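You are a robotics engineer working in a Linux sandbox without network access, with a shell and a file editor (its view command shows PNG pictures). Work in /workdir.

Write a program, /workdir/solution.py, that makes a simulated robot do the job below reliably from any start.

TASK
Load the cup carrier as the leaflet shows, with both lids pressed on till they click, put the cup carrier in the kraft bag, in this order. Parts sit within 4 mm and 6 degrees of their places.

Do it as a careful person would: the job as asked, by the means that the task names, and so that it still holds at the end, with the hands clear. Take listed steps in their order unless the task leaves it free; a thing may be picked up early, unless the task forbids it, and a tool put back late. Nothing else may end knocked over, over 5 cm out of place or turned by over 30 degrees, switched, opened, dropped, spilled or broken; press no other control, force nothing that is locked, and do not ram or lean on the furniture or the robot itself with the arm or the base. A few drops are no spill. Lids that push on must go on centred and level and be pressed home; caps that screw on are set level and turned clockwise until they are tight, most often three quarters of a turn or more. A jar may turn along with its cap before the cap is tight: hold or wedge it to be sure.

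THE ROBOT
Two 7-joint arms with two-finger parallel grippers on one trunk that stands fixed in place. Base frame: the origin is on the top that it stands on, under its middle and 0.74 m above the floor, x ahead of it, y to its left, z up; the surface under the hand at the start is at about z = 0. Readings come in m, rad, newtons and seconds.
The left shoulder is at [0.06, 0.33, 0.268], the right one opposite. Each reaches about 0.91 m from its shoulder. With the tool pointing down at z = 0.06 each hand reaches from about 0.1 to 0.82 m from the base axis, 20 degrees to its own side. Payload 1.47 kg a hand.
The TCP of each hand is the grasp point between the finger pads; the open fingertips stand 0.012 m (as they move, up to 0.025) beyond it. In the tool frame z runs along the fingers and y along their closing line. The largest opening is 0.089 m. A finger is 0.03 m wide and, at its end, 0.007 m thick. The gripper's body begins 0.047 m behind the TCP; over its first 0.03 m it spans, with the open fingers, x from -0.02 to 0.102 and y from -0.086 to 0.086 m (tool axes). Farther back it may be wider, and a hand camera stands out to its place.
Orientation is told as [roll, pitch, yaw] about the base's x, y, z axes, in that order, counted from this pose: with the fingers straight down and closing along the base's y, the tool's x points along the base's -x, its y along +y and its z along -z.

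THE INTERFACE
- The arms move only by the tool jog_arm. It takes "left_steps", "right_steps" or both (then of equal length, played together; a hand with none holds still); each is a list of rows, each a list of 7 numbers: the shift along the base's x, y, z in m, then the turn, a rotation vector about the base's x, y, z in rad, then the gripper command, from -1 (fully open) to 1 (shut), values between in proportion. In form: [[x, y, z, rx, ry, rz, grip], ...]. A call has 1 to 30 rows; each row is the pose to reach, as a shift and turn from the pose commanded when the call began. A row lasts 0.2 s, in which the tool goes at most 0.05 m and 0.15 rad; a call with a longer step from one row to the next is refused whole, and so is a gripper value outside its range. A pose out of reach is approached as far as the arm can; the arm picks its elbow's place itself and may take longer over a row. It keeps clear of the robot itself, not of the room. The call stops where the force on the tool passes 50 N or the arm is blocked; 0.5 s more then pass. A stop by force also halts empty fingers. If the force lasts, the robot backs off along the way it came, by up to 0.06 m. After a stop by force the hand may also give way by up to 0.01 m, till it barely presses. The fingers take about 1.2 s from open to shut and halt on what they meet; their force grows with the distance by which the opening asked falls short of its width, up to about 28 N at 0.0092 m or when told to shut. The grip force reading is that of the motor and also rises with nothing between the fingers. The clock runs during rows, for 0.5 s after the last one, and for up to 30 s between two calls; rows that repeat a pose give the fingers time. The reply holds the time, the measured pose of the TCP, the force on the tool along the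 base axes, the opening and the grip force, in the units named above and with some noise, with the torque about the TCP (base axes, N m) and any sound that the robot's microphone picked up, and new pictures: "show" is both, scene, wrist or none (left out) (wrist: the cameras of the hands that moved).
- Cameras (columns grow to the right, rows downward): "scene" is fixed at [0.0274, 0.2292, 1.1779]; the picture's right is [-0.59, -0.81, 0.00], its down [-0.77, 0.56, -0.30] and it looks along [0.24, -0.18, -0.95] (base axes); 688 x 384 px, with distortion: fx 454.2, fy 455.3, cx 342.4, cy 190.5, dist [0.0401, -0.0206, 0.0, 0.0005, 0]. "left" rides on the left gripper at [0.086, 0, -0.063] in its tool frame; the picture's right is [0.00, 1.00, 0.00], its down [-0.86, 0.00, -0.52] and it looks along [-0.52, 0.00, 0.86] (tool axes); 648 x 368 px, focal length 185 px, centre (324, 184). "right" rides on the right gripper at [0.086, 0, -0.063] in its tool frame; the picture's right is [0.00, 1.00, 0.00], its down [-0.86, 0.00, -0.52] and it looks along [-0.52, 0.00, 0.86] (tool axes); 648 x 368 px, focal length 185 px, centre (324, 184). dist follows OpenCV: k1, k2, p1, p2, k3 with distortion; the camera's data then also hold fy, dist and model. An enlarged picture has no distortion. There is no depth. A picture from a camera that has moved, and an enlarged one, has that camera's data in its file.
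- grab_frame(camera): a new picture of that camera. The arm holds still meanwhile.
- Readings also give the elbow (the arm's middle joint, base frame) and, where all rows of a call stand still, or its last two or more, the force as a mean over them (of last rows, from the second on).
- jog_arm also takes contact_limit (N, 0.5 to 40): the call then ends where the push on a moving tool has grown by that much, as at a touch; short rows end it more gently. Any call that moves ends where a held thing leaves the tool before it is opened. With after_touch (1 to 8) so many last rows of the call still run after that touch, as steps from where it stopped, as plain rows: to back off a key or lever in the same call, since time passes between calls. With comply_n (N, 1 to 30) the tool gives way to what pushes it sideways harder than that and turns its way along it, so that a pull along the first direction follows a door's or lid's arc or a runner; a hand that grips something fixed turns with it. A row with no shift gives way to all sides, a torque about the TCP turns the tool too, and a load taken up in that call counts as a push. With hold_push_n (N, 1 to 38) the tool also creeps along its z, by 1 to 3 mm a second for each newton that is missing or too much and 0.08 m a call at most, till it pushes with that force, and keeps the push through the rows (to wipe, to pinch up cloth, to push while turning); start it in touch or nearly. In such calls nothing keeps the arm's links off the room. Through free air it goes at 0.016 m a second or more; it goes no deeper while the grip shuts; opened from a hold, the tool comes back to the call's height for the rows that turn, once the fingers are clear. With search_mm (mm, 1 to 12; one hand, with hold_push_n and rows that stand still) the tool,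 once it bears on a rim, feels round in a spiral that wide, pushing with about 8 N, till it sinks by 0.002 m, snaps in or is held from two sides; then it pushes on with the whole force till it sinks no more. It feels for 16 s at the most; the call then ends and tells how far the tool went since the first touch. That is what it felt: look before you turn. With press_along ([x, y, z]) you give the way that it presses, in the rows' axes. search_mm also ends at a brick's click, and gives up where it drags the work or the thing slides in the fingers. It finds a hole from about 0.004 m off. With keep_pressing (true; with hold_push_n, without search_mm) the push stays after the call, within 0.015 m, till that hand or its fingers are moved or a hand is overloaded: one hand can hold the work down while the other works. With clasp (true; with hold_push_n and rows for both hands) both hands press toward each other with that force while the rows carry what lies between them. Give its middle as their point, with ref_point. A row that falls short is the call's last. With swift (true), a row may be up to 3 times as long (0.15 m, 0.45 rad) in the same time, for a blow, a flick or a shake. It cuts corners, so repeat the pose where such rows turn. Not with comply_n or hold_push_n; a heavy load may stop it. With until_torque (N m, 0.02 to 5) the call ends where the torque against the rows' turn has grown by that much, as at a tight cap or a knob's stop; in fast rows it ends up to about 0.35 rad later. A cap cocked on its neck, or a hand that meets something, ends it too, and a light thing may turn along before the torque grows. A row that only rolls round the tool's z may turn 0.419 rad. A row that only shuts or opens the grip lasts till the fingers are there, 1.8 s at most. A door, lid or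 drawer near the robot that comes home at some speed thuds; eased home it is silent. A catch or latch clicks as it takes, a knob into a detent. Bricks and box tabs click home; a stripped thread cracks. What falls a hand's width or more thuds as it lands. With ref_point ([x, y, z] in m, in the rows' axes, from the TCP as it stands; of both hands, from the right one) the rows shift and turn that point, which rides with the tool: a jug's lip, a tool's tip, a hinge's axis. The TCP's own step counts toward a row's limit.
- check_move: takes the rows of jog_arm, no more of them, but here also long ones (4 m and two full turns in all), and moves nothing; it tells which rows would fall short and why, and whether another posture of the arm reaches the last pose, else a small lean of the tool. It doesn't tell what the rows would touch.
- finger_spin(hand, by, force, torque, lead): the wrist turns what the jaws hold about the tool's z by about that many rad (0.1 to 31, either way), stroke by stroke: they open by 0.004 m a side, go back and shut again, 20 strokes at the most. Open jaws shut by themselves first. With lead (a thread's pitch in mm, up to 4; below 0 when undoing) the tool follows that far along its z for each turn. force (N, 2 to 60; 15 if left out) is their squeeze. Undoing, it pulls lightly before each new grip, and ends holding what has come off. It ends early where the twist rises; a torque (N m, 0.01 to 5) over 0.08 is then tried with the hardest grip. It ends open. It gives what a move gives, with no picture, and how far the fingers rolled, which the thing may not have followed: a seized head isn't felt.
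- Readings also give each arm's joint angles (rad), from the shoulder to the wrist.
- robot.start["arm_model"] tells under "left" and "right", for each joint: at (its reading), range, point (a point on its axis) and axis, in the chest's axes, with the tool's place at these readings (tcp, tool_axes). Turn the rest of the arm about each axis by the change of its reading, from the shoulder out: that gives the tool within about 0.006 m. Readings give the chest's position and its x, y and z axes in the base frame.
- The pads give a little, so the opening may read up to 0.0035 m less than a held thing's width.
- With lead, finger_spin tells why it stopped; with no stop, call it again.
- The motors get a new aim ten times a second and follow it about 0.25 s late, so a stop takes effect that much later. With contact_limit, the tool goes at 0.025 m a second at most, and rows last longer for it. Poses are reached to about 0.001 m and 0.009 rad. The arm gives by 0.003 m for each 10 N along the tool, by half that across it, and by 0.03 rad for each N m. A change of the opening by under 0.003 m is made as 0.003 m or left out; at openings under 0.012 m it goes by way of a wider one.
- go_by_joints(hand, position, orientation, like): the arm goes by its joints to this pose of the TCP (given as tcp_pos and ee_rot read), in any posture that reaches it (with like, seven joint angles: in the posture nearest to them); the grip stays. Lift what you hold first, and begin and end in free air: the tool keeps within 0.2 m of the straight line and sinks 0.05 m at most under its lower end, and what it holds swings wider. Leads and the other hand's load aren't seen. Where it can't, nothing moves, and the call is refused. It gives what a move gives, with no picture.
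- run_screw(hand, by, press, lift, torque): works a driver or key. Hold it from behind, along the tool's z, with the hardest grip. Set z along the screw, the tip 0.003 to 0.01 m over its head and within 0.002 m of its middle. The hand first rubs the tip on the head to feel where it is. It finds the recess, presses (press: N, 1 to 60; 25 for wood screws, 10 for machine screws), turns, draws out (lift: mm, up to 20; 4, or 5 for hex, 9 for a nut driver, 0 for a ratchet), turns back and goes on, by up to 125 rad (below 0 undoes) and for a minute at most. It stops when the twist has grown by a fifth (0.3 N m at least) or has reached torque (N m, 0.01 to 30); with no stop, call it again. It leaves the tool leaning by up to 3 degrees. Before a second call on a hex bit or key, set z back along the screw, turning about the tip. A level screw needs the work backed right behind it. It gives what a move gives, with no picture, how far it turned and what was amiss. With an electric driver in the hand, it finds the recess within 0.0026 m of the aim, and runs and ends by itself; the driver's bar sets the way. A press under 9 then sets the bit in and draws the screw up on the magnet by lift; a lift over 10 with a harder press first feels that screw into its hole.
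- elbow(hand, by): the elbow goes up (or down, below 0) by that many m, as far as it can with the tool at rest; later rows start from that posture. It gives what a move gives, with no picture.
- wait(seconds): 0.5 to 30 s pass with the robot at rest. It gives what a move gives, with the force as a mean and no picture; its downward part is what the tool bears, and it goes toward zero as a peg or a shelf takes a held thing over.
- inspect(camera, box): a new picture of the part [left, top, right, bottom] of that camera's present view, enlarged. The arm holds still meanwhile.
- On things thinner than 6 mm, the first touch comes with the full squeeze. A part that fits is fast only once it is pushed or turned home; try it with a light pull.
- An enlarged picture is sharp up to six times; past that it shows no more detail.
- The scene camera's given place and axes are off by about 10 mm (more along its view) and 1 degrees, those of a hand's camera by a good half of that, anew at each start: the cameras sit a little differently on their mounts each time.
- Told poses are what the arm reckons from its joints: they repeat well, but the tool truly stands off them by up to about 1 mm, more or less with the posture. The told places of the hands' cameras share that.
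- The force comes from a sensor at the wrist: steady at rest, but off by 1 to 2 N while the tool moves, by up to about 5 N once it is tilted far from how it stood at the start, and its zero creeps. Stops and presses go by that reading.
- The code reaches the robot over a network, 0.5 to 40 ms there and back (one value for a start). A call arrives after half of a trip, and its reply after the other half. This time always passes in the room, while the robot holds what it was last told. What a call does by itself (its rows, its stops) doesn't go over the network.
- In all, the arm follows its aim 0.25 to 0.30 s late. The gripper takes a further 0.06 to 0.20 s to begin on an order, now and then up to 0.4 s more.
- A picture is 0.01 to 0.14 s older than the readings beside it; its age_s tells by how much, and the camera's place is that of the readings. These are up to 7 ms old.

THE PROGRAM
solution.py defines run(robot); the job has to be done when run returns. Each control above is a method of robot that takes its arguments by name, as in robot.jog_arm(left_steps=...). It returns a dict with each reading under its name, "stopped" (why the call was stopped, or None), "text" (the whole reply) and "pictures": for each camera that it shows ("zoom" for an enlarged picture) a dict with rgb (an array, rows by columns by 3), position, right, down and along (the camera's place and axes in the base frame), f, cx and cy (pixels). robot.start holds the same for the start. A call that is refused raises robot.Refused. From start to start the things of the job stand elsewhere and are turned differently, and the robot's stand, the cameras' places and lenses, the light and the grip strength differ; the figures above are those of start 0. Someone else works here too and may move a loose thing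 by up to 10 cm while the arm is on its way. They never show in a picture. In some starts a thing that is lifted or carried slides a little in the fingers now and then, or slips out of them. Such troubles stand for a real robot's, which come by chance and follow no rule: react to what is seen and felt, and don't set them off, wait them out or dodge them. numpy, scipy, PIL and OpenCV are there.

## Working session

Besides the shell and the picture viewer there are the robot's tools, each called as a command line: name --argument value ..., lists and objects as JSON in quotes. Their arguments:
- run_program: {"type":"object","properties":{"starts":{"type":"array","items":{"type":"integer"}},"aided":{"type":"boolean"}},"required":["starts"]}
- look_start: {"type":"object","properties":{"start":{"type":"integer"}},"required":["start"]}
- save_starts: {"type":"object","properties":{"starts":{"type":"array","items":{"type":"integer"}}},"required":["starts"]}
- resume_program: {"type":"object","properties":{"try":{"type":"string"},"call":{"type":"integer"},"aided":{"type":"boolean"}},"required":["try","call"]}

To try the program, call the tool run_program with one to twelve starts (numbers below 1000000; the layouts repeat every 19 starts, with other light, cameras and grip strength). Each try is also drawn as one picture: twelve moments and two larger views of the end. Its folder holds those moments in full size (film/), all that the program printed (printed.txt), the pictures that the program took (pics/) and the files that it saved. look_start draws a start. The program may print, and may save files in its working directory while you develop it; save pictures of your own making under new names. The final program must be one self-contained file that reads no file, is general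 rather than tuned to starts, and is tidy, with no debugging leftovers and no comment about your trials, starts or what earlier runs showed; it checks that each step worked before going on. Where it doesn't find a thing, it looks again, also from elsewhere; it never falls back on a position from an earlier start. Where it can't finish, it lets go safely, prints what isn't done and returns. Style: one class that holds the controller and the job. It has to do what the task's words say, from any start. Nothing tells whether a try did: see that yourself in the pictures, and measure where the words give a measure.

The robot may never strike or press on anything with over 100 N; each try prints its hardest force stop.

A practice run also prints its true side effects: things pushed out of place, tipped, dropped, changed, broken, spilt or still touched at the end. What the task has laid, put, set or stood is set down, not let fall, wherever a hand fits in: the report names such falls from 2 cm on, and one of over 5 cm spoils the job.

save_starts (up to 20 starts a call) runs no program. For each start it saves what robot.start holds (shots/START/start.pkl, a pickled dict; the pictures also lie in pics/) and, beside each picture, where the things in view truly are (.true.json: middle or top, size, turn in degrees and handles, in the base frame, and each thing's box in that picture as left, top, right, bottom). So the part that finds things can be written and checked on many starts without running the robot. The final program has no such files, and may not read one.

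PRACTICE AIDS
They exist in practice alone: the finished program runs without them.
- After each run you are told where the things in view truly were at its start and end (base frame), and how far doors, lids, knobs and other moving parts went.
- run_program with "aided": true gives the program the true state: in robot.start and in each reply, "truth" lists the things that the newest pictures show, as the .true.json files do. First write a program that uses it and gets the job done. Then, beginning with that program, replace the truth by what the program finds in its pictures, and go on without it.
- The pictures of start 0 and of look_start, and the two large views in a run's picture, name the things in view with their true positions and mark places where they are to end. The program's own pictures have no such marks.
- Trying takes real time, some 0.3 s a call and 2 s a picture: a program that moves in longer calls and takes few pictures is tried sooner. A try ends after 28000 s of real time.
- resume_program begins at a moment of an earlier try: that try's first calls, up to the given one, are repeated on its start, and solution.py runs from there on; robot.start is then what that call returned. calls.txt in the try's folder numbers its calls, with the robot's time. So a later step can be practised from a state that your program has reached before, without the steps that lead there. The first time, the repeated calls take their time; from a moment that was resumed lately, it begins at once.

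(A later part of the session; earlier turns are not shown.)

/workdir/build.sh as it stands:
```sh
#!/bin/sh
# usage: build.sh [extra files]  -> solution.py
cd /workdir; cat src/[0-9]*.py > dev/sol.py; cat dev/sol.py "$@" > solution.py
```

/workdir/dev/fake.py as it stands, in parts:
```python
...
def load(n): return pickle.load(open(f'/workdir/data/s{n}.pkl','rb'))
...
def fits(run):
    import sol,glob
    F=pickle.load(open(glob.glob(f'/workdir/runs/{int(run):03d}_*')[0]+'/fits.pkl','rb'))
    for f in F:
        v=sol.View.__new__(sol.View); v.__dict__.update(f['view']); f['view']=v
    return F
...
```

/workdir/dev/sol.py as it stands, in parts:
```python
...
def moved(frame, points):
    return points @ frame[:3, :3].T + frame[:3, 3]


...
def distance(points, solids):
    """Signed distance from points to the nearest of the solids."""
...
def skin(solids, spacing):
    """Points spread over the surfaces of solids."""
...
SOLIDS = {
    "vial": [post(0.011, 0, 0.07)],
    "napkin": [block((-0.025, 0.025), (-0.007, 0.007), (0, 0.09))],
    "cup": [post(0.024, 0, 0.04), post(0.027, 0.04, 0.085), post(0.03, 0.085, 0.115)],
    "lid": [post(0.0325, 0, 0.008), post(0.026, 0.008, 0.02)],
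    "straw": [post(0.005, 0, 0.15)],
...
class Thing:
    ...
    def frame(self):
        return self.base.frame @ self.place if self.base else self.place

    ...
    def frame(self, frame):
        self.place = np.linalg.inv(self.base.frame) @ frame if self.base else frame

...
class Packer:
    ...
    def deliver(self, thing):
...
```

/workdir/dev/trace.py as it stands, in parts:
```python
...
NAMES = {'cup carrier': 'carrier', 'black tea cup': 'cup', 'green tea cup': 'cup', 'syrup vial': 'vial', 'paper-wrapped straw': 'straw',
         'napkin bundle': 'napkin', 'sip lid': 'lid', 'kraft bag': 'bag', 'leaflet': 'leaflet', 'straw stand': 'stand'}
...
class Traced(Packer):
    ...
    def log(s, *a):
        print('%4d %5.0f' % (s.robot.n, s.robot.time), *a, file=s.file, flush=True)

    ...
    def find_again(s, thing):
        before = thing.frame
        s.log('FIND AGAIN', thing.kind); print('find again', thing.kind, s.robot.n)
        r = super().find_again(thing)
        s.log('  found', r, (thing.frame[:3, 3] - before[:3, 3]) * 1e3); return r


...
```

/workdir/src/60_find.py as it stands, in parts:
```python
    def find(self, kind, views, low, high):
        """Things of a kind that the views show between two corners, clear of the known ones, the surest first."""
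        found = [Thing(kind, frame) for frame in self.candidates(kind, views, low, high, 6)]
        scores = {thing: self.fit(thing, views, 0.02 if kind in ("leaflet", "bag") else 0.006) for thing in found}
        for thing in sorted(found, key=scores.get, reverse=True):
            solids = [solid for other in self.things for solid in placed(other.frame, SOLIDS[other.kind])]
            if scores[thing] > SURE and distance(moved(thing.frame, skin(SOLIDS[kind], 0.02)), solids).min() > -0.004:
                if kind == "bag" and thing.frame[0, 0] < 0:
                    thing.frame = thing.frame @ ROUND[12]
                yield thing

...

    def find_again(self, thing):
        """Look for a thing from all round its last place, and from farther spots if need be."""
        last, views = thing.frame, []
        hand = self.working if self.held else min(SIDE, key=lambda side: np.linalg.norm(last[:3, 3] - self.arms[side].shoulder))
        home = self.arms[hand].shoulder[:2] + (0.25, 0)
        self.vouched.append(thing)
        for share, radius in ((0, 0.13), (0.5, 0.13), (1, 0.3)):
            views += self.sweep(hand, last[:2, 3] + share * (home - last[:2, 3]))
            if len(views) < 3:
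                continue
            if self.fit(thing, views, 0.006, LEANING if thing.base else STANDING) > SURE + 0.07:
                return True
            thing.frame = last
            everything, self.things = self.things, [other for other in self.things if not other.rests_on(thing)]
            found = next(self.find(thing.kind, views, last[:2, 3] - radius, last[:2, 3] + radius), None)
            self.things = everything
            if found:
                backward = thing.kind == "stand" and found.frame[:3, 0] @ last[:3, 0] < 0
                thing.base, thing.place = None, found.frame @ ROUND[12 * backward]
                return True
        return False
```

```bash
cd /workdir; sed -n '/TAKE napkin/,$p' runs/019_start2/trace.txt | cut -c1-210 | tail -42; echo; sed -n '/TAKE lid/,$p' runs/019_start1/trace.txt | cut -c1-210
```

```text
 158   194 TAKE napkin left tilt 34 margins 0.54 0.32 [ 76.7 501.8   5.4]
 163   201    fit#50 zoom napkin q 0.85 n 41 d [ 0.3 -0.6 -0.8] [-0.6 -0.   0.1] err [-1.4  0.4 -0.4] tilt 0.2/0
 167   204    fit#53 zoom napkin q 0.74 n 41 d [-0.3 -0.7  0.6] [-0.1  0.3  0. ] err [-0.7  0.2  0.1] tilt 0.5/0
 172   209    fit#54 HELD napkin q 0.83 n 29 d [-1.  -0.  -0.3] [ 0.  -1.7 -0. ] err [-0.2 -0.3  0.9] tilt 2.1/0
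 173   212 PUT napkin carrier width 0.0468
 178   218    fit#56 zoom carrier q 0.84 n 243 d [ 0.2 -0.   0.2] [-0. -0. -0.] err [-1.3 -1.1 -0.4] tilt 0.0/0
 179   218    fit#57 HELD napkin q 0.83 n 55 d [ 1.8  0.1 -1. ] [-0.   0.9  0. ] err [-1.  0.  1.] tilt 1.5/0
 183   221    fit#59 zoom carrier q 0.86 n 143 d [0.2 0.  0. ] [-0. -0. -0.] err [-1.3 -1.2 -0.3] tilt 0.0/0
 184   221    fit#60 HELD napkin q 0.78 n 57 d [2.7 0.1 4.2] [-0.   0.6  0. ] err [-1.  -0.6  0.7] tilt 1.0/2
 185   224    jog_arm stopped in row 9 (left hand): the force on the tool changed by as much as was asked; the commanded pose now li [] [316.7 153.2 120.8] [-0.2, 0.4, 1.4] 0.0468
 190   228    fit#62 zoom napkin q 0.73 n 41 d [ 0.5  0.6 -0.5] [-0.  -0.2  0. ] err [ 0.  -0.4 -0.4] tilt 0.2/0
 190   228   done [ 0.5 35.3 11.5]
 190   228 TAKE cup left tilt 0 margins 1.00 0.99 [358.8 467.3  -0. ]
 195   233    fit#66 zoom cup q 0.95 n 175 d [-0.1  0.   0.1] [ 0.  -0.   0.3] err [-0.2 -0.2 -0.4] tilt 0.0/0
 199   237    fit#69 zoom cup q 0.92 n 195 d [ 0.1 -0.1  0.3] [-0. -0. -0.] err [ 0.4 -0.6 -0.1] tilt 0.0/0
 204   242    fit#70 HELD cup q 0.88 n 187 d [ 0.3  0.1 -0.2] [ 0.  0. -0.] err [ 0.6 -0.8  0.1] tilt 0.0/0
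 205   244    jog_arm stopped in row 8 (left hand): the held thing left the tool; the commanded pose is now the measured one [] [358.7 467.8 254.6] [-0.1, 0.1, -0.2] 0.048
 206   244 FIND AGAIN cup
 221   260   found True [-88.    2.4  -0.6]
 221   260 TAKE cup left tilt 0 margins 0.66 0.99 [270.6 469.6  -0. ]
 226   266    fit#73 zoom cup q 0.00 n 0 d [0. 0. 0.] [0. 0. 0.] err [-0.4 -0.4 -0.5] tilt 0.0/0
 230   270    fit#76 zoom cup q 0.00 n 0 d [0. 0. 0.] [0. 0. 0.] err [-0.4 -0.4 -0.5] tilt 0.0/0
 235   275    fit#77 HELD cup q 0.00 n 0 d [0. 0. 0.] [0. 0. 0.] err [-0.6 -0.4 -0.5] tilt 0.0/0
 236   278 PUT cup carrier width 0.0588
 241   283    fit#81 zoom carrier q 0.81 n 128 d [-0.  -0.3 -0. ] [-0. -0.  0.] err [-0.8 -1.1 -0.4] tilt 0.0/0
 242   283    fit#82 HELD cup q 0.81 n 187 d [ 0.8  0.3 -0.6] [-0.   0.2 -0. ] err [ 0.4 -0.4  1. ] tilt 0.2/0
 246   286    fit#86 zoom carrier q 0.79 n 92 d [ 0.8  0.2 -0. ] [-0.  -0.  -0.6] err [-0.8 -1.3 -0.4] tilt 0.0/0
 247   286    fit#87 HELD cup q 0.86 n 187 d [ 0.4  0.1 -0.2] [-0.1  0.  -0. ] err [-0.4 -0.3  0.8] tilt 0.3/0
 248   289    jog_arm stopped in row 11 (left hand): the force on the tool changed by as much as was asked; the commanded pose now l [] [374.5 105.1 129.3] [-0.3, 0.3, -2.2] 0.0588
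 253   293    fit#91 zoom cup q 0.96 n 173 d [-0.8  0.2  0.7] [-0.1 -0.1  0. ] err [-0.7 -0.3  1.3] tilt 0.1/0
 253   293   done [-51.4 -16.8  12.7]
 253   293 TAKE cup left tilt 0 margins 1.00 0.92 [270.4 470.1  -0. ]
 257   299    fit#93 wide cup q 0.08 n 163 d [ 0.9  1.2 -0. ] [-0. -0. -0.] err [-103.7  -10.6   31.5] tilt 0.0/86
 257   299 FIND AGAIN cup
 302   346   found False [0. 0. 0.]

 260   306 TAKE lid left tilt -9 margins 1.00 0.79 [  79.1 -170.1    0. ]
 270   324    fit#118 zoom lid q 0.73 n 119 d [ 0.1 -0.   0. ] [-0.  0. -0.] err [ 1.  -0.4  0. ] tilt 0.0/0
 274   329    fit#121 zoom lid q 0.68 n 125 d [-0.  -0.1  0.1] [ 0. -0. -0.] err [ 1.2 -0.1  0.1] tilt 0.0/0
 279   334    fit#122 HELD lid q 0.65 n 111 d [ 0.8 -0.1 -0.6] [0.  0.9 0. ] err [-0.3 -0.6  0.8] tilt 0.9/0
 280   337 PUT lid cup width 0.0520
 285   341    fit#124 zoom cup q 0.94 n 127 d [-0.5 -0.1  2.4] [-0.3  0.2 -0. ] err [ 1.  -0.5  1. ] tilt 0.2/0
 286   341    fit#125 HELD lid q 0.61 n 111 d [ 0.4 -0.1 -0.1] [0.  0.1 0. ] err [ 0.9 -0.7  1.5] tilt 1.3/1
 290   344    fit#127 zoom cup q 0.88 n 91 d [-0.  -0.6  0.7] [-0.1 -0.1  0. ] err [ 0.7 -0.6  1.7] tilt 0.2/0
 291   344    fit#128 HELD lid q 0.61 n 111 d [-0.4  0.   0.2] [-0.   0.1 -0. ] err [ 0.4 -1.   1.2] tilt 0.4/1
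 302   356    jog_arm None ['heard: snap'] [ 288.7 -299.8  156.9] [-1.2, 3.8, 20.6] 0.052
 307   361    fit#132 zoom lid q 0.69 n 123 d [ 0.5 -2.9 -0.4] [0.8 0.  0. ] err [ 0.8 -1.   0.7] tilt 0.6/0
 307   361   done [  0.2   0.1 109.5]
 307   361 TAKE lid left tilt 0 margins 1.00 0.75 [240.1 -79.1   0. ]
 312   366    fit#136 zoom lid q 0.72 n 121 d [-0.2 -0.1 -0. ] [0. 0. 0.] err [ 0.8 -1.2 -0. ] tilt 0.0/0
 316   370    fit#139 zoom lid q 0.67 n 125 d [-0.1 -0.1  0.1] [ 0.  0. -0.] err [ 1.1 -1.   0.1] tilt 0.0/0
 321   374    fit#140 HELD lid q 0.64 n 108 d [ 0.8 -0.2 -1. ] [0.  0.8 0. ] err [ 0.3 -0.2  1.1] tilt 0.8/0
 322   377 PUT lid cup width 0.0528
 326   380    fit#142 zoom cup q 0.92 n 123 d [0.4 1.2 3. ] [-0.3 -0.6  0. ] err [ 1.4 -0.9  1. ] tilt 0.7/0
 327   380    fit#143 HELD lid q 0.59 n 108 d [ 0.9  0.1 -0.1] [ 0.  -0.1 -0. ] err [-0.  -1.3  1.4] tilt 0.2/1
 331   383    fit#144 zoom cup q 0.83 n 15 d [-0.7 -0.1  0. ] [-0.  0.  0.] err [ 1.6 -0.7  1. ] tilt 0.7/0
 332   383    fit#145 HELD lid q 0.61 n 108 d [-0.3 -0.1  0.1] [0.  0.5 0. ] err [ 0.1 -1.2  1.6] tilt 0.9/1
 338   390    jog_arm None ['heard: snap'] [ 312.3 -199.   154.2] [-2.3, 5.6, 21.2] 0.0528
 343   394    fit#146 zoom lid q 0.60 n 114 d [0.8 0.1 1.1] [-0.3 -0.  -0. ] err [ 1.  -0.6  1.6] tilt 0.7/0
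 343   394   done [  0.3  -0.3 111.1]
 343   394 TAKE straw left tilt 0 margins 1.00 1.00 [372.9 109.3   5.3]
 348   400    fit#148 zoom straw q 0.75 n 71 d [ 1.1  0.4 -0.2] [ 0.1 -0.5  0. ] err [1.4 0.1 0.1] tilt 0.5/0
 352   404    fit#150 zoom straw q 0.68 n 79 d [-0.2 -0.2 -0. ] [-0.1 -0.  -0. ] err [ 1.  -0.4  0.1] tilt 0.5/0
 357   409    fit#151 HELD straw q 0.67 n 58 d [0.3 0.2 0.3] [ 0.   0.7 -0. ] err [ 1.2 -0.2 -0.2] tilt 1.1/0
 358   412 PUT straw carrier width 0.0096
 362   414    fit#153 zoom carrier q 0.69 n 129 d [-0.5  0.2  0.1] [-0.   0.   0.2] err [ 1.4 -1.  -0.7] tilt 0.0/0
 363   414    fit#154 HELD straw q 0.59 n 79 d [-0.3  0.  -0.3] [ 0.  -0.9 -0. ] err [ 0.1 -0.4  0.4] tilt 0.5/0
 367   418    fit#156 zoom carrier q 0.64 n 97 d [-0.3  0.3  0.1] [-0.   0.   0.2] err [ 1.2 -1.1 -0.7] tilt 0.0/0
 368   418    fit#157 HELD straw q 0.84 n 77 d [ 0.2 -0.2 -0.2] [ 0.  -0.1  0. ] err [ 0.9 -0.1  0.1] tilt 0.1/0
 369   420    jog_arm stopped in row 10 (left hand): the force on the tool changed by as much as was asked; the commanded pose now l [] [ 370.4 -181.6  166.7] [-0.2, 0.0, 1.0] 0.0096
 374   425    fit#160 zoom straw q 0.89 n 73 d [-0.5  0.4  0.4] [ 0.  -0.6 -0. ] err [ 1.9 -1.1  0.2] tilt 0.6/0
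 374   425   done [-80.5  36.2  12.4]
 374   425 TAKE straw right tilt 0 margins 1.00 0.76 [423.8 113.8   5.3]
 385   447    fit#162 zoom straw q 0.62 n 57 d [ 0.4  0.3 -0.1] [ 0.5 -0.1 -0. ] err [-0.1  1.5  0.2] tilt 0.4/0
 389   450    fit#164 zoom straw q 0.68 n 79 d [-0.3  0.1 -0.7] [-0.7  0.5 -0. ] err [-0.   0.8 -0.5] tilt 0.4/0
 394   455    fit#165 HELD straw q 0.53 n 56 d [-0.1  0.3  0.3] [-0.  -0.1 -0. ] err [ 0.2  0.5 -0.7] tilt 0.5/0
 395   458 PUT straw carrier width 0.0096
 399   462    fit#168 zoom carrier q 0.50 n 112 d [ 0.2  0.  -0. ] [ 0.  -0.  -0.1] err [ 2.3  0.  -0.7] tilt 0.0/0
 400   462    fit#169 HELD straw q 0.82 n 79 d [-0.3  0.3  0. ] [-0.1  0.3 -0. ] err [ 0.7  1.1 -0.4] tilt 0.5/0
 404   465    fit#170 zoom carrier q 0.54 n 74 d [ 0.1 -0.5 -0. ] [ 0.  -0.  -0.6] err [ 2.  -0.8 -0.7] tilt 0.0/0
 405   465    fit#171 HELD straw q 0.83 n 78 d [ 0.4 -0.1 -0.3] [-0.  -0.1 -0. ] err [ 0.5  1.7 -0.8] tilt 0.2/0
 406   468    jog_arm stopped in row 10 (right hand): the force on the tool changed by as much as was asked; the commanded pose now  [] [ 333.7 -337.7  165.2] [-0.1, -0.1, 1.1] 0.0096
 411   472    fit#174 zoom straw q 0.94 n 61 d [0.8 0.8 0.2] [ 0.6 -0.1 -0. ] err [ 1.   1.9 -0. ] tilt 0.6/0
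 411   472   done [78.3 36.6 12.2]
 411   472 TAKE carrier right tilt 0 margins 1.00 1.00 [ 317.5 -249.8   -0.2]
 416   476    fit#177 zoom carrier q 0.70 n 106 d [-0.3 -0.2  0. ] [ 0.  -0.   0.1] err [ 0.9  1.2 -0.7] tilt 0.0/0
 420   480    fit#180 zoom carrier q 0.66 n 86 d [-0.2 -0.1 -0. ] [ 0.   0.  -0.4] err [ 0.9  0.5 -0.8] tilt 0.0/0
 425   485    fit#181 HELD carrier q 0.71 n 85 d [-0.3 -0.1  1.7] [ 0.  -0.3 -0. ] err [ 1.2  0.5 -2.5] tilt 0.3/0
 426   488 PUT carrier bag width 0.0060
 430   492    fit#183 HELD carrier q 0.65 n 85 d [1.5 0.1 1.1] [-0.  -0.5 -0. ] err [ 1.   0.5 -2.8] tilt 0.9/0
 434   495    fit#185 HELD carrier q 0.70 n 85 d [-0.  -0.1 -0.2] [ 0.   0.3 -0. ] err [ 1.3  0.5 -3. ] tilt 0.3/1
 440   507    fit#187 zoom carrier q 0.49 n 106 d [ 1.5  0.  -0. ] [ 0.  -0.   0.9] err [2.3 0.  0.5] tilt 0.0/0
 440   507   done [ 0.4 -1.8  1. ]
```

View /workdir/runs/019_start1/film.png

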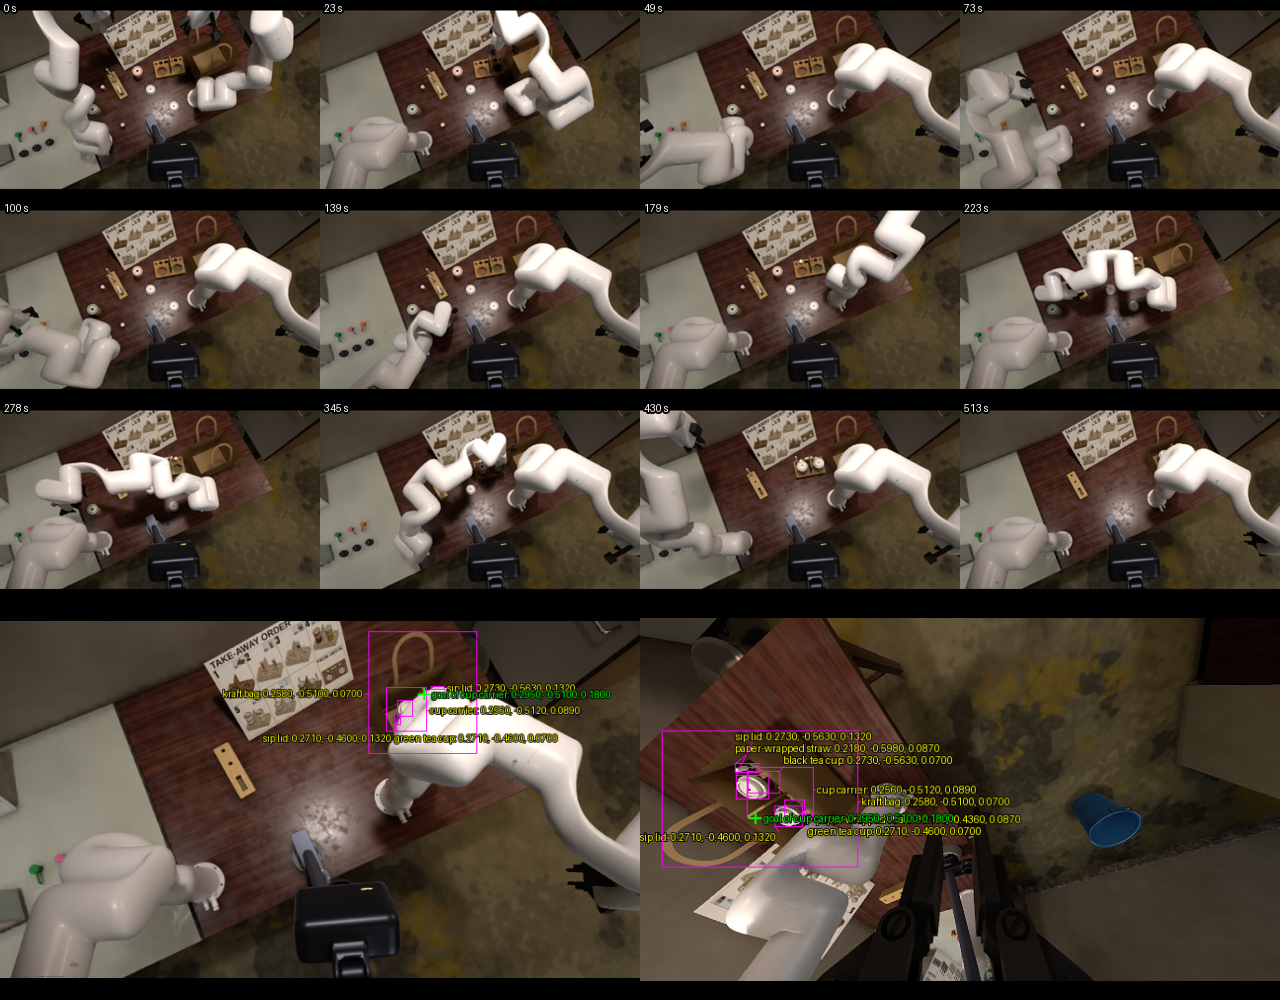

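```bash
cd /workdir && python3 - <<'E'
import sys; sys.path.insert(0,'dev')
import pickle,glob
for s in (0,1,3):
    F=pickle.load(open(f'runs/019_start{s}/fits.pkl','rb'))
    last=None
    for f in F[-22:]:
        o=[(t['name'][:8],t['centre'],t['tilt']) for t in f['truth'] if 'straw' in t['name'] and 'stand' not in t['name'] or 'carrier' in t['name'] or 'napkin' in t['name']]
        if o!=last: print(s,f['call'],o)
        last=o
F=pickle.load(open(f'runs/019_start2/fits.pkl','rb'))
print([t for t in F[-1]['truth'] if 'black' in t['name']])
def sub(path,a,b,n=1):
    s=open(path).read(); assert s.count(a)>=1,(path,a); open(path,'w').write(s.replace(a,b,n))
sub('src/60_find.py','distance(moved(thing.frame, skin(SOLIDS[kind], 0.02)), solids).min() > -0.004','distance(moved(thing.frame, np.vstack([skin(SOLIDS[kind], 0.02), Z * 0.005])), solids).min() > -0.004')
sub('dev/trace.py','''    def find_again(''','''    def deliver(s, thing):
        try: super().deliver(thing)
        except Unfinished as e:
            s.log('SKIP', thing.kind, e); print('skip', thing.kind, e)
            if s.held: raise
            if not thing.base or thing.base.kind == 'stand': s.things.remove(thing)

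    def find_again(''')
sub('dev/trace.py','''s.log('  found', r, (thing.frame[:3, 3] - before[:3, 3]) * 1e3); return r''','''s.log('  found', r, (thing.frame[:3, 3] - before[:3, 3]) * 1e3, [(t['centre'], t.get('tilt')) for t in s.robot.truth if NAMES.get(t['name']) == thing.kind]); return r''')
E
./build.sh dev/trace.py
```

```text
0 384 [('cup carr', [0.268, -0.156, 0.089], 0), ('paper-wr', [0.409, 0.272, 0.08], 0), ('paper-wr', [0.356, -0.148, 0.087], 0), ('napkin b', [0.28, -0.121, 0.057], 0)]
0 397 [('cup carr', [0.268, -0.156, 0.089], 0), ('paper-wr', [0.204, -0.095, 0.265], 0), ('paper-wr', [0.356, -0.148, 0.087], 0), ('napkin b', [0.28, -0.121, 0.057], 0)]
0 403 [('cup carr', [0.268, -0.156, 0.089], 0), ('paper-wr', [0.205, -0.095, 0.132], 0), ('paper-wr', [0.356, -0.148, 0.087], 0), ('napkin b', [0.28, -0.121, 0.057], 0)]
0 409 [('cup carr', [0.268, -0.156, 0.089], 0), ('paper-wr', [0.203, -0.094, 0.087], 0), ('paper-wr', [0.356, -0.148, 0.087], 0), ('napkin b', [0.28, -0.121, 0.057], 0)]
0 432 [('cup carr', [0.255, -0.409, 0.36], 0), ('paper-wr', [0.294, -0.334, 0.358], 5), ('paper-wr', [0.29, -0.49, 0.358], 0), ('napkin b', [0.292, -0.409, 0.328], 0)]
0 436 [('cup carr', [0.255, -0.411, 0.26], 1), ('paper-wr', [0.293, -0.336, 0.259], 5), ('paper-wr', [0.291, -0.492, 0.259], 1), ('napkin b', [0.292, -0.411, 0.229], 1)]
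0 442 [('cup carr', [0.255, -0.411, 0.089], 0), ('paper-wr', [0.294, -0.336, 0.087], 5), ('paper-wr', [0.291, -0.492, 0.087], 0), ('napkin b', [0.292, -0.411, 0.057], 0)]
1 398 [('cup carr', [0.316, -0.25, 0.089], 0), ('paper-wr', [0.334, -0.339, 0.266], 0), ('paper-wr', [0.369, -0.18, 0.087], 0), ('napkin b', [0.354, -0.26, 0.057], 0)]
1 404 [('cup carr', [0.316, -0.25, 0.089], 0), ('paper-wr', [0.335, -0.337, 0.134], 0), ('paper-wr', [0.369, -0.18, 0.087], 0), ('napkin b', [0.354, -0.26, 0.057], 0)]
1 410 [('cup carr', [0.316, -0.25, 0.089], 0), ('paper-wr', [0.334, -0.337, 0.087], 0), ('paper-wr', [0.369, -0.18, 0.087], 0), ('napkin b', [0.354, -0.26, 0.057], 0)]
1 429 [('cup carr', [0.257, -0.504, 0.359], 0), ('paper-wr', [0.214, -0.427, 0.357], 5), ('paper-wr', [0.218, -0.589, 0.358], 5), ('napkin b', [0.217, -0.505, 0.328], 0)]
1 430 [('cup carr', [0.257, -0.504, 0.359], 0), ('paper-wr', [0.214, -0.427, 0.357], 4), ('paper-wr', [0.218, -0.588, 0.358], 5), ('napkin b', [0.217, -0.505, 0.328], 0)]
1 433 [('cup carr', [0.256, -0.512, 0.262], 1), ('paper-wr', [0.213, -0.435, 0.26], 6), ('paper-wr', [0.218, -0.597, 0.26], 5), ('napkin b', [0.217, -0.513, 0.23], 1)]
1 439 [('cup carr', [0.256, -0.512, 0.089], 0), ('paper-wr', [0.213, -0.436, 0.087], 5), ('paper-wr', [0.218, -0.598, 0.087], 5), ('napkin b', [0.216, -0.513, 0.057], 0)]
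3 391 [('cup carr', [0.395, 0.139, 0.089], 0), ('paper-wr', [0.356, 0.529, 0.08], 0), ('paper-wr', [0.483, 0.13, 0.087], 0), ('napkin b', [0.414, 0.172, 0.057], 0)]
3 401 [('cup carr', [0.395, 0.139, 0.089], 0), ('paper-wr', [0.344, 0.21, 0.265], 0), ('paper-wr', [0.483, 0.13, 0.087], 0), ('napkin b', [0.414, 0.172, 0.057], 0)]
3 407 [('cup carr', [0.395, 0.139, 0.089], 0), ('paper-wr', [0.344, 0.21, 0.133], 0), ('paper-wr', [0.483, 0.13, 0.087], 0), ('napkin b', [0.414, 0.172, 0.057], 0)]
3 413 [('cup carr', [0.395, 0.139, 0.089], 0), ('paper-wr', [0.344, 0.212, 0.087], 0), ('paper-wr', [0.483, 0.13, 0.087], 0), ('napkin b', [0.414, 0.172, 0.057], 0)]
3 428 [('cup carr', [0.395, 0.139, 0.089], 0), ('paper-wr', [0.344, 0.212, 0.087], 0), ('paper-wr', [0.483, 0.13, 0.087], 0), ('napkin b', [0.415, 0.172, 0.057], 0)]
3 432 [('cup carr', [0.256, -0.109, 0.36], 0), ('paper-wr', [0.218, -0.19, 0.358], 0), ('paper-wr', [0.217, -0.033, 0.359], 4), ('napkin b', [0.217, -0.108, 0.328], 0)]
3 433 [('cup carr', [0.256, -0.109, 0.36], 0), ('paper-wr', [0.218, -0.189, 0.358], 1), ('paper-wr', [0.217, -0.033, 0.359], 4), ('napkin b', [0.217, -0.108, 0.328], 0)]
3 436 [('cup carr', [0.255, -0.111, 0.258], 0), ('paper-wr', [0.218, -0.192, 0.257], 0), ('paper-wr', [0.218, -0.031, 0.256], 0), ('napkin b', [0.217, -0.11, 0.226], 0)]
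3 437 [('cup carr', [0.255, -0.111, 0.258], 0), ('paper-wr', [0.219, -0.191, 0.257], 1), ('paper-wr', [0.217, -0.031, 0.256], 0), ('napkin b', [0.217, -0.11, 0.227], 0)]
3 442 [('cup carr', [0.256, -0.111, 0.089], 0), ('paper-wr', [0.219, -0.193, 0.087], 0), ('paper-wr', [0.218, -0.032, 0.087], 0), ('napkin b', [0.217, -0.111, 0.057], 0)]
[{'name': 'black tea cup', 'centre': [0.375, 0.482, 0.026], 'size': [0.06, 0.06, 0.115], 'yaw': -50.0, 'tilt': 86, 'foot_top_z': [-0.019, 0.072]}]
```

run_program --starts '[4,5,6,7,8,9,10,11]' --aided true

```text
start 4: the program ran to its end; ended at 519 s after 457 calls; force stops 0; side effects: none; picture: runs/020_start4/film.png
truly, at the start (base frame, m): cup carrier middle [0.37, -0.136, 0.089], turned 51.0 degrees; black tea cup middle [0.064, -0.073, 0.058], turned -42.0 degrees; syrup vial middle [0.12, 0.086, 0.035], turned 19.0 degrees; green tea cup middle [0.211, -0.102, 0.058], turned -24.0 degrees; syrup vial middle [0.24, 0.066, 0.035], turned -78.0 degrees; paper-wrapped straw middle [0.043, 0.172, 0.08], turned -60.0 degrees; paper-wrapped straw middle [0.0, 0.147, 0.08], turned -60.0 degrees; napkin bundle middle [-0.064, 0.109, 0.05], turned -150.0 degrees; sip lid middle [0.292, -0.006, 0.01], turned -129.0 degrees; sip lid middle [0.158, 0.19, 0.01], turned -42.0 degrees; kraft bag middle [0.473, -0.319, 0.075]; leaflet middle [0.415, 0.233, 0.133], turned -43.0 degrees
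truly, at the end (base frame, m): cup carrier middle [0.482, -0.315, 0.089], turned 135.0 degrees; black tea cup middle [0.53, -0.34, 0.07], turned -12.0 degrees; syrup vial middle [0.49, -0.376, 0.047], turned -11.0 degrees; green tea cup middle [0.457, -0.267, 0.07], turned -174.0 degrees; syrup vial middle [0.422, -0.307, 0.047], turned 147.0 degrees; paper-wrapped straw middle [0.513, -0.397, 0.087], turned 77.0 degrees; paper-wrapped straw middle [0.404, -0.286, 0.087], turned -150.0 degrees; napkin bundle middle [-0.064, 0.109, 0.05], turned -150.0 degrees; sip lid middle [0.53, -0.34, 0.132], turned -145.0 degrees; sip lid middle [0.457, -0.267, 0.132], turned 124.0 degrees; kraft bag middle [0.47, -0.321, 0.07]
skip napkin the right arm finds no way to a napkin
find again cup 321

start 5: the program ran to its end; ended at 312 s after 296 calls; force stops 0; side effects: order napkins is still touched; picture: runs/020_start5/film.png
truly, at the start (base frame, m): cup carrier middle [0.347, -0.093, 0.089], turned -12.0 degrees; black tea cup middle [0.41, 0.303, 0.058], turned -78.0 degrees; syrup vial middle [0.353, 0.426, 0.035], turned 5.0 degrees; green tea cup middle [0.205, 0.323, 0.058], turned -161.0 degrees; syrup vial middle [0.111, 0.11, 0.035], turned -77.0 degrees; paper-wrapped straw middle [0.315, 0.193, 0.08], turned -94.0 degrees; paper-wrapped straw middle [0.265, 0.196, 0.08], turned -94.0 degrees; napkin bundle middle [0.19, 0.202, 0.05], turned 176.0 degrees; sip lid middle [0.2, 0.069, 0.01], turned 85.0 degrees; sip lid middle [0.335, 0.081, 0.01], turned -120.0 degrees; kraft bag middle [0.259, -0.41, 0.075]
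truly, at the end (base frame, m): cup carrier middle [0.347, -0.094, 0.089], turned -12.0 degrees; black tea cup middle [0.41, 0.303, 0.058], turned -78.0 degrees; syrup vial middle [0.307, -0.048, 0.047], turned 135.0 degrees; green tea cup middle [0.205, 0.323, 0.058], turned -161.0 degrees; syrup vial middle [0.402, -0.067, 0.047], turned -29.0 degrees; paper-wrapped straw middle [0.315, 0.193, 0.08], turned -94.0 degrees; paper-wrapped straw middle [0.265, 0.196, 0.08], turned -94.0 degrees; napkin bundle middle [0.356, -0.057, 0.228], turned -12.0 degrees; sip lid middle [0.2, 0.069, 0.01], turned 85.0 degrees; sip lid middle [0.335, 0.081, 0.01], turned -120.0 degrees; kraft bag middle [0.259, -0.41, 0.075]; leaflet middle [0.603, -0.057, 0.133], turned -93.0 degrees; straw stand middle [0.24, 0.198, 0.02], turned 176.0 degrees
skip napkin a napkin does not go into its place
Not finished: a napkin does not go into its place

start 6: the program ran to its end; ended at 316 s after 242 calls; force stops 0; side effects: order napkins is still touched; picture: runs/020_start6/film.png
truly, at the start (base frame, m): cup carrier middle [0.322, -0.068, 0.089], turned 141.0 degrees; black tea cup middle [0.285, 0.233, 0.058], turned -123.0 degrees; syrup vial middle [0.179, 0.235, 0.035], turned 143.0 degrees; green tea cup middle [0.388, 0.15, 0.058], turned -106.0 degrees; syrup vial middle [0.328, 0.443, 0.035], turned -121.0 degrees; paper-wrapped straw middle [0.33, 0.335, 0.08], turned -90.0 degrees; paper-wrapped straw middle [0.28, 0.335, 0.08], turned -90.0 degrees; napkin bundle middle [0.205, 0.335, 0.05], turned 180.0 degrees; sip lid middle [0.032, 0.184, 0.01], turned -131.0 degrees; sip lid middle [0.401, 0.264, 0.01], turned -3.0 degrees; kraft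 bag middle [0.259, -0.31, 0.075]
truly, at the end (base frame, m): cup carrier middle [0.255, 0.001, 0.089], turned 90.0 degrees; black tea cup middle [0.285, 0.233, 0.058], turned -123.0 degrees; syrup vial middle [0.218, -0.048, 0.047], turned 49.0 degrees; green tea cup middle [0.388, 0.15, 0.058], turned -106.0 degrees; syrup vial middle [0.217, 0.05, 0.047], turned -57.0 degrees; paper-wrapped straw middle [0.33, 0.335, 0.08], turned -90.0 degrees; paper-wrapped straw middle [0.28, 0.335, 0.08], turned -90.0 degrees; napkin bundle middle [0.205, 0.335, 0.237], turned 180.0 degrees; sip lid middle [0.032, 0.184, 0.01], turned -131.0 degrees; sip lid middle [0.401, 0.264, 0.01], turned -3.0 degrees; kraft bag middle [0.259, -0.31, 0.075]; straw stand middle [0.255, 0.335, 0.02], turned 180.0 degrees
find again carrier 143
skip napkin the left arm finds no way on with a napkin
Not finished: the left arm finds no way on with a napkin

start 7: the program ran to its end; ended at 559 s after 487 calls; force stops 0; side effects: none; picture: runs/020_start7/film.png
truly, at the start (base frame, m): cup carrier middle [0.211, 0.048, 0.089], turned -129.0 degrees; black tea cup middle [0.367, 0.243, 0.058], turned 180.0 degrees; syrup vial middle [0.172, 0.553, 0.035], turned 86.0 degrees; green tea cup middle [0.335, 0.329, 0.058], turned 35.0 degrees; syrup vial middle [0.181, 0.488, 0.035], turned -119.0 degrees; paper-wrapped straw middle [0.384, 0.45, 0.08], turned -84.0 degrees; paper-wrapped straw middle [0.334, 0.445, 0.08], turned -84.0 degrees; napkin bundle middle [0.26, 0.437, 0.05], turned -174.0 degrees; sip lid middle [0.196, 0.258, 0.01], turned 57.0 degrees; sip lid middle [0.071, 0.512, 0.01], turned -144.0 degrees; kraft bag middle [0.259, -0.21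, 0.075]
truly, at the end (base frame, m): cup carrier middle [0.256, -0.214, 0.089], turned 91.0 degrees; black tea cup middle [0.274, -0.266, 0.07], turned 65.0 degrees; syrup vial middle [0.218, -0.166, 0.047], turned -49.0 degrees; green tea cup middle [0.273, -0.162, 0.07], turned 172.0 degrees; syrup vial middle [0.22, -0.263, 0.047], turned 16.0 degrees; paper-wrapped straw middle [0.219, -0.133, 0.087], turned 121.0 degrees; paper-wrapped straw middle [0.217, -0.291, 0.087], turned -177.0 degrees; napkin bundle middle [0.219, -0.216, 0.057], turned -89.0 degrees; sip lid middle [0.274, -0.266, 0.132], turned 43.0 degrees; sip lid middle [0.273, -0.162, 0.132], turned -129.0 degrees; kraft bag middle [0.257, -0.21, 0.07]
find again cup 197
find again cup 228

start 8: the program ran to its end; ended at 264 s after 202 calls; force stops 0; side effects: order napkins is still touched; picture: runs/020_start8/film.png
truly, at the start (base frame, m): cup carrier middle [0.325, -0.205, 0.089], turned -54.0 degrees; black tea cup middle [0.21, 0.291, 0.058], turned 32.0 degrees; syrup vial middle [0.416, 0.217, 0.035], turned 80.0 degrees; green tea cup middle [0.306, -0.016, 0.058], turned 8.0 degrees; syrup vial middle [0.415, 0.124, 0.035], turned 33.0 degrees; paper-wrapped straw middle [0.272, 0.17, 0.08], turned -102.0 degrees; paper-wrapped straw middle [0.223, 0.181, 0.08], turned -102.0 degrees; napkin bundle middle [0.15, 0.197, 0.05], turned 168.0 degrees; sip lid middle [0.164, -0.001, 0.01], turned 160.0 degrees; sip lid middle [0.29, 0.079, 0.01], turned -62.0 degrees; kraft bag middle [0.259, -0.46, 0.075]; leaflet middle [0.597, -0.086, 0.133], turned -87.0 degrees
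truly, at the end (base frame, m): cup carrier middle [0.325, -0.205, 0.089], turned -54.0 degrees; black tea cup middle [0.21, 0.291, 0.058], turned 32.0 degrees; green tea cup middle [0.306, -0.016, 0.058], turned 8.0 degrees; syrup vial middle [0.384, -0.224, 0.047], turned -6.0 degrees; paper-wrapped straw middle [0.272, 0.17, 0.08], turned -102.0 degrees; paper-wrapped straw middle [0.223, 0.181, 0.08], turned -102.0 degrees; napkin bundle middle [0.15, 0.197, 0.237], turned 168.0 degrees; sip lid middle [0.164, -0.001, 0.01], turned 160.0 degrees; sip lid middle [0.29, 0.079, 0.01], turned -62.0 degrees; kraft bag middle [0.259, -0.46, 0.075]; straw stand middle [0.198, 0.186, 0.02], turned 168.0 degrees
find again napkin 172
skip napkin the left arm finds no way on with a napkin
Not finished: the left arm finds no way on with a napkin

start 9: the program ran to its end; ended at 629 s after 605 calls; force stops 0; side effects: sip lid is still touched; picture: runs/020_start9/film.png
truly, at the start (base frame, m): cup carrier middle [0.32, -0.163, 0.089], turned -18.0 degrees; black tea cup middle [0.13, 0.096, 0.058], turned 106.0 degrees; syrup vial middle [0.466, 0.288, 0.035], turned -145.0 degrees; green tea cup middle [0.272, 0.108, 0.058], turned 107.0 degrees; syrup vial middle [0.485, 0.233, 0.035], turned -135.0 degrees; paper-wrapped straw middle [0.317, 0.228, 0.08], turned -90.0 degrees; paper-wrapped straw middle [0.267, 0.228, 0.08], turned -90.0 degrees; napkin bundle middle [0.192, 0.228, 0.05], turned -180.0 degrees; sip lid middle [0.352, 0.336, 0.01], turned -130.0 degrees; sip lid middle [0.027, 0.226, 0.01], turned 107.0 degrees; kraft bag middle [0.259, -0.41, 0.075]
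truly, at the end (base frame, m): cup carrier middle [0.315, -0.174, 0.089], turned -10.0 degrees; black tea cup middle [0.261, -0.181, 0.154], turned 17.0 degrees; syrup vial middle [0.37, -0.146, 0.047], turned -140.0 degrees; green tea cup middle [0.363, -0.201, 0.069], turned 81.0 degrees; syrup vial middle [0.274, -0.129, 0.047], turned -39.0 degrees; paper-wrapped straw middle [0.317, 0.228, 0.08], turned -90.0 degrees; paper-wrapped straw middle [0.267, 0.228, 0.08], turned -90.0 degrees; napkin bundle middle [0.321, -0.136, 0.057], turned -11.0 degrees; sip lid middle [0.363, -0.201, 0.132], turned -120.0 degrees; sip lid middle [0.261, -0.181, 0.217], turned -131.0 degrees; kraft bag middle [0.259, -0.41, 0.075]; leaflet middle [0.564, -0.063, 0.133], turned -85.0 degrees
find again vial 145
find again lid 306
find again cup 387
skip lid a lid does not go into its place
Not finished: a lid does not go into its place

start 10: the program ran to its end; ended at 758 s after 667 calls; force stops 0; side effects: none; picture: runs/020_start10/film.png
truly, at the start (base frame, m): cup carrier middle [0.189, -0.148, 0.089], turned 74.0 degrees; black tea cup middle [0.345, -0.001, 0.058], turned 6.0 degrees; syrup vial middle [0.166, 0.313, 0.035], turned 154.0 degrees; green tea cup middle [0.413, 0.236, 0.058], turned 28.0 degrees; syrup vial middle [0.106, 0.05, 0.035], turned 164.0 degrees; paper-wrapped straw middle [0.293, 0.249, 0.08], turned -85.0 degrees; paper-wrapped straw middle [0.243, 0.245, 0.08], turned -85.0 degrees; napkin bundle middle [0.168, 0.238, 0.05], turned -175.0 degrees; sip lid middle [0.326, 0.11, 0.01], turned 15.0 degrees; sip lid middle [0.396, 0.383, 0.01], turned -28.0 degrees; kraft bag middle [0.259, -0.41, 0.075]
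truly, at the end (base frame, m): cup carrier middle [0.253, -0.411, 0.089], turned 90.0 degrees; black tea cup middle [0.271, -0.463, 0.07], turned -132.0 degrees; syrup vial middle [0.166, 0.313, 0.035], turned 154.0 degrees; green tea cup middle [0.271, -0.36, 0.07], turned 43.0 degrees; syrup vial middle [0.217, -0.363, 0.047], turned -166.0 degrees; paper-wrapped straw middle [0.216, -0.492, 0.087], turned 89.0 degrees; paper-wrapped straw middle [0.216, -0.336, 0.087], turned -15.0 degrees; napkin bundle middle [0.215, -0.411, 0.057], turned 89.0 degrees; sip lid middle [0.271, -0.36, 0.132], turned -105.0 degrees; sip lid middle [0.271, -0.463, 0.132], turned -178.0 degrees; kraft bag middle [0.26, -0.414, 0.07]
find again vial 139
find again vial 165
find again vial 191
find again vial 217
find again vial 243
find again vial 269
find again vial 295
find again vial 321
find again vial 347
find again vial 373
skip vial a vial does not go into its place

start 11: the program ran to its end; ended at 507 s after 457 calls; force stops 0; side effects: none; picture: runs/020_start11/film.png
truly, at the start (base frame, m): cup carrier middle [0.228, 0.077, 0.089], turned -47.0 degrees; black tea cup middle [0.245, 0.263, 0.058], turned 172.0 degrees; syrup vial middle [0.437, 0.378, 0.035], turned -9.0 degrees; green tea cup middle [0.373, 0.624, 0.058], turned -21.0 degrees; paper-wrapped straw middle [0.35, 0.42, 0.08], turned -108.0 degrees; paper-wrapped straw middle [0.302, 0.435, 0.08], turned -108.0 degrees; napkin bundle middle [0.231, 0.458, 0.05], turned 162.0 degrees; sip lid middle [0.347, 0.337, 0.01], turned -175.0 degrees; sip lid middle [0.352, 0.246, 0.01], turned 175.0 degrees; kraft bag middle [0.259, -0.21, 0.075]
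truly, at the end (base frame, m): cup carrier middle [0.256, -0.213, 0.089], turned -90.0 degrees; black tea cup middle [0.239, -0.162, 0.07], turned 157.0 degrees; syrup vial middle [0.293, -0.163, 0.047], turned 171.0 degrees; green tea cup middle [0.24, -0.265, 0.07], turned 115.0 degrees; syrup vial middle [0.293, -0.261, 0.047], turned 97.0 degrees; paper-wrapped straw middle [0.296, -0.137, 0.087], turned 153.0 degrees; paper-wrapped straw middle [0.296, -0.297, 0.087], turned 154.0 degrees; napkin bundle middle [0.294, -0.213, 0.057], turned 90.0 degrees; sip lid middle [0.239, -0.162, 0.132], turned 50.0 degrees; sip lid middle [0.24, -0.265, 0.132], turned 54.0 degrees; kraft bag middle [0.258, -0.21, 0.07]
```

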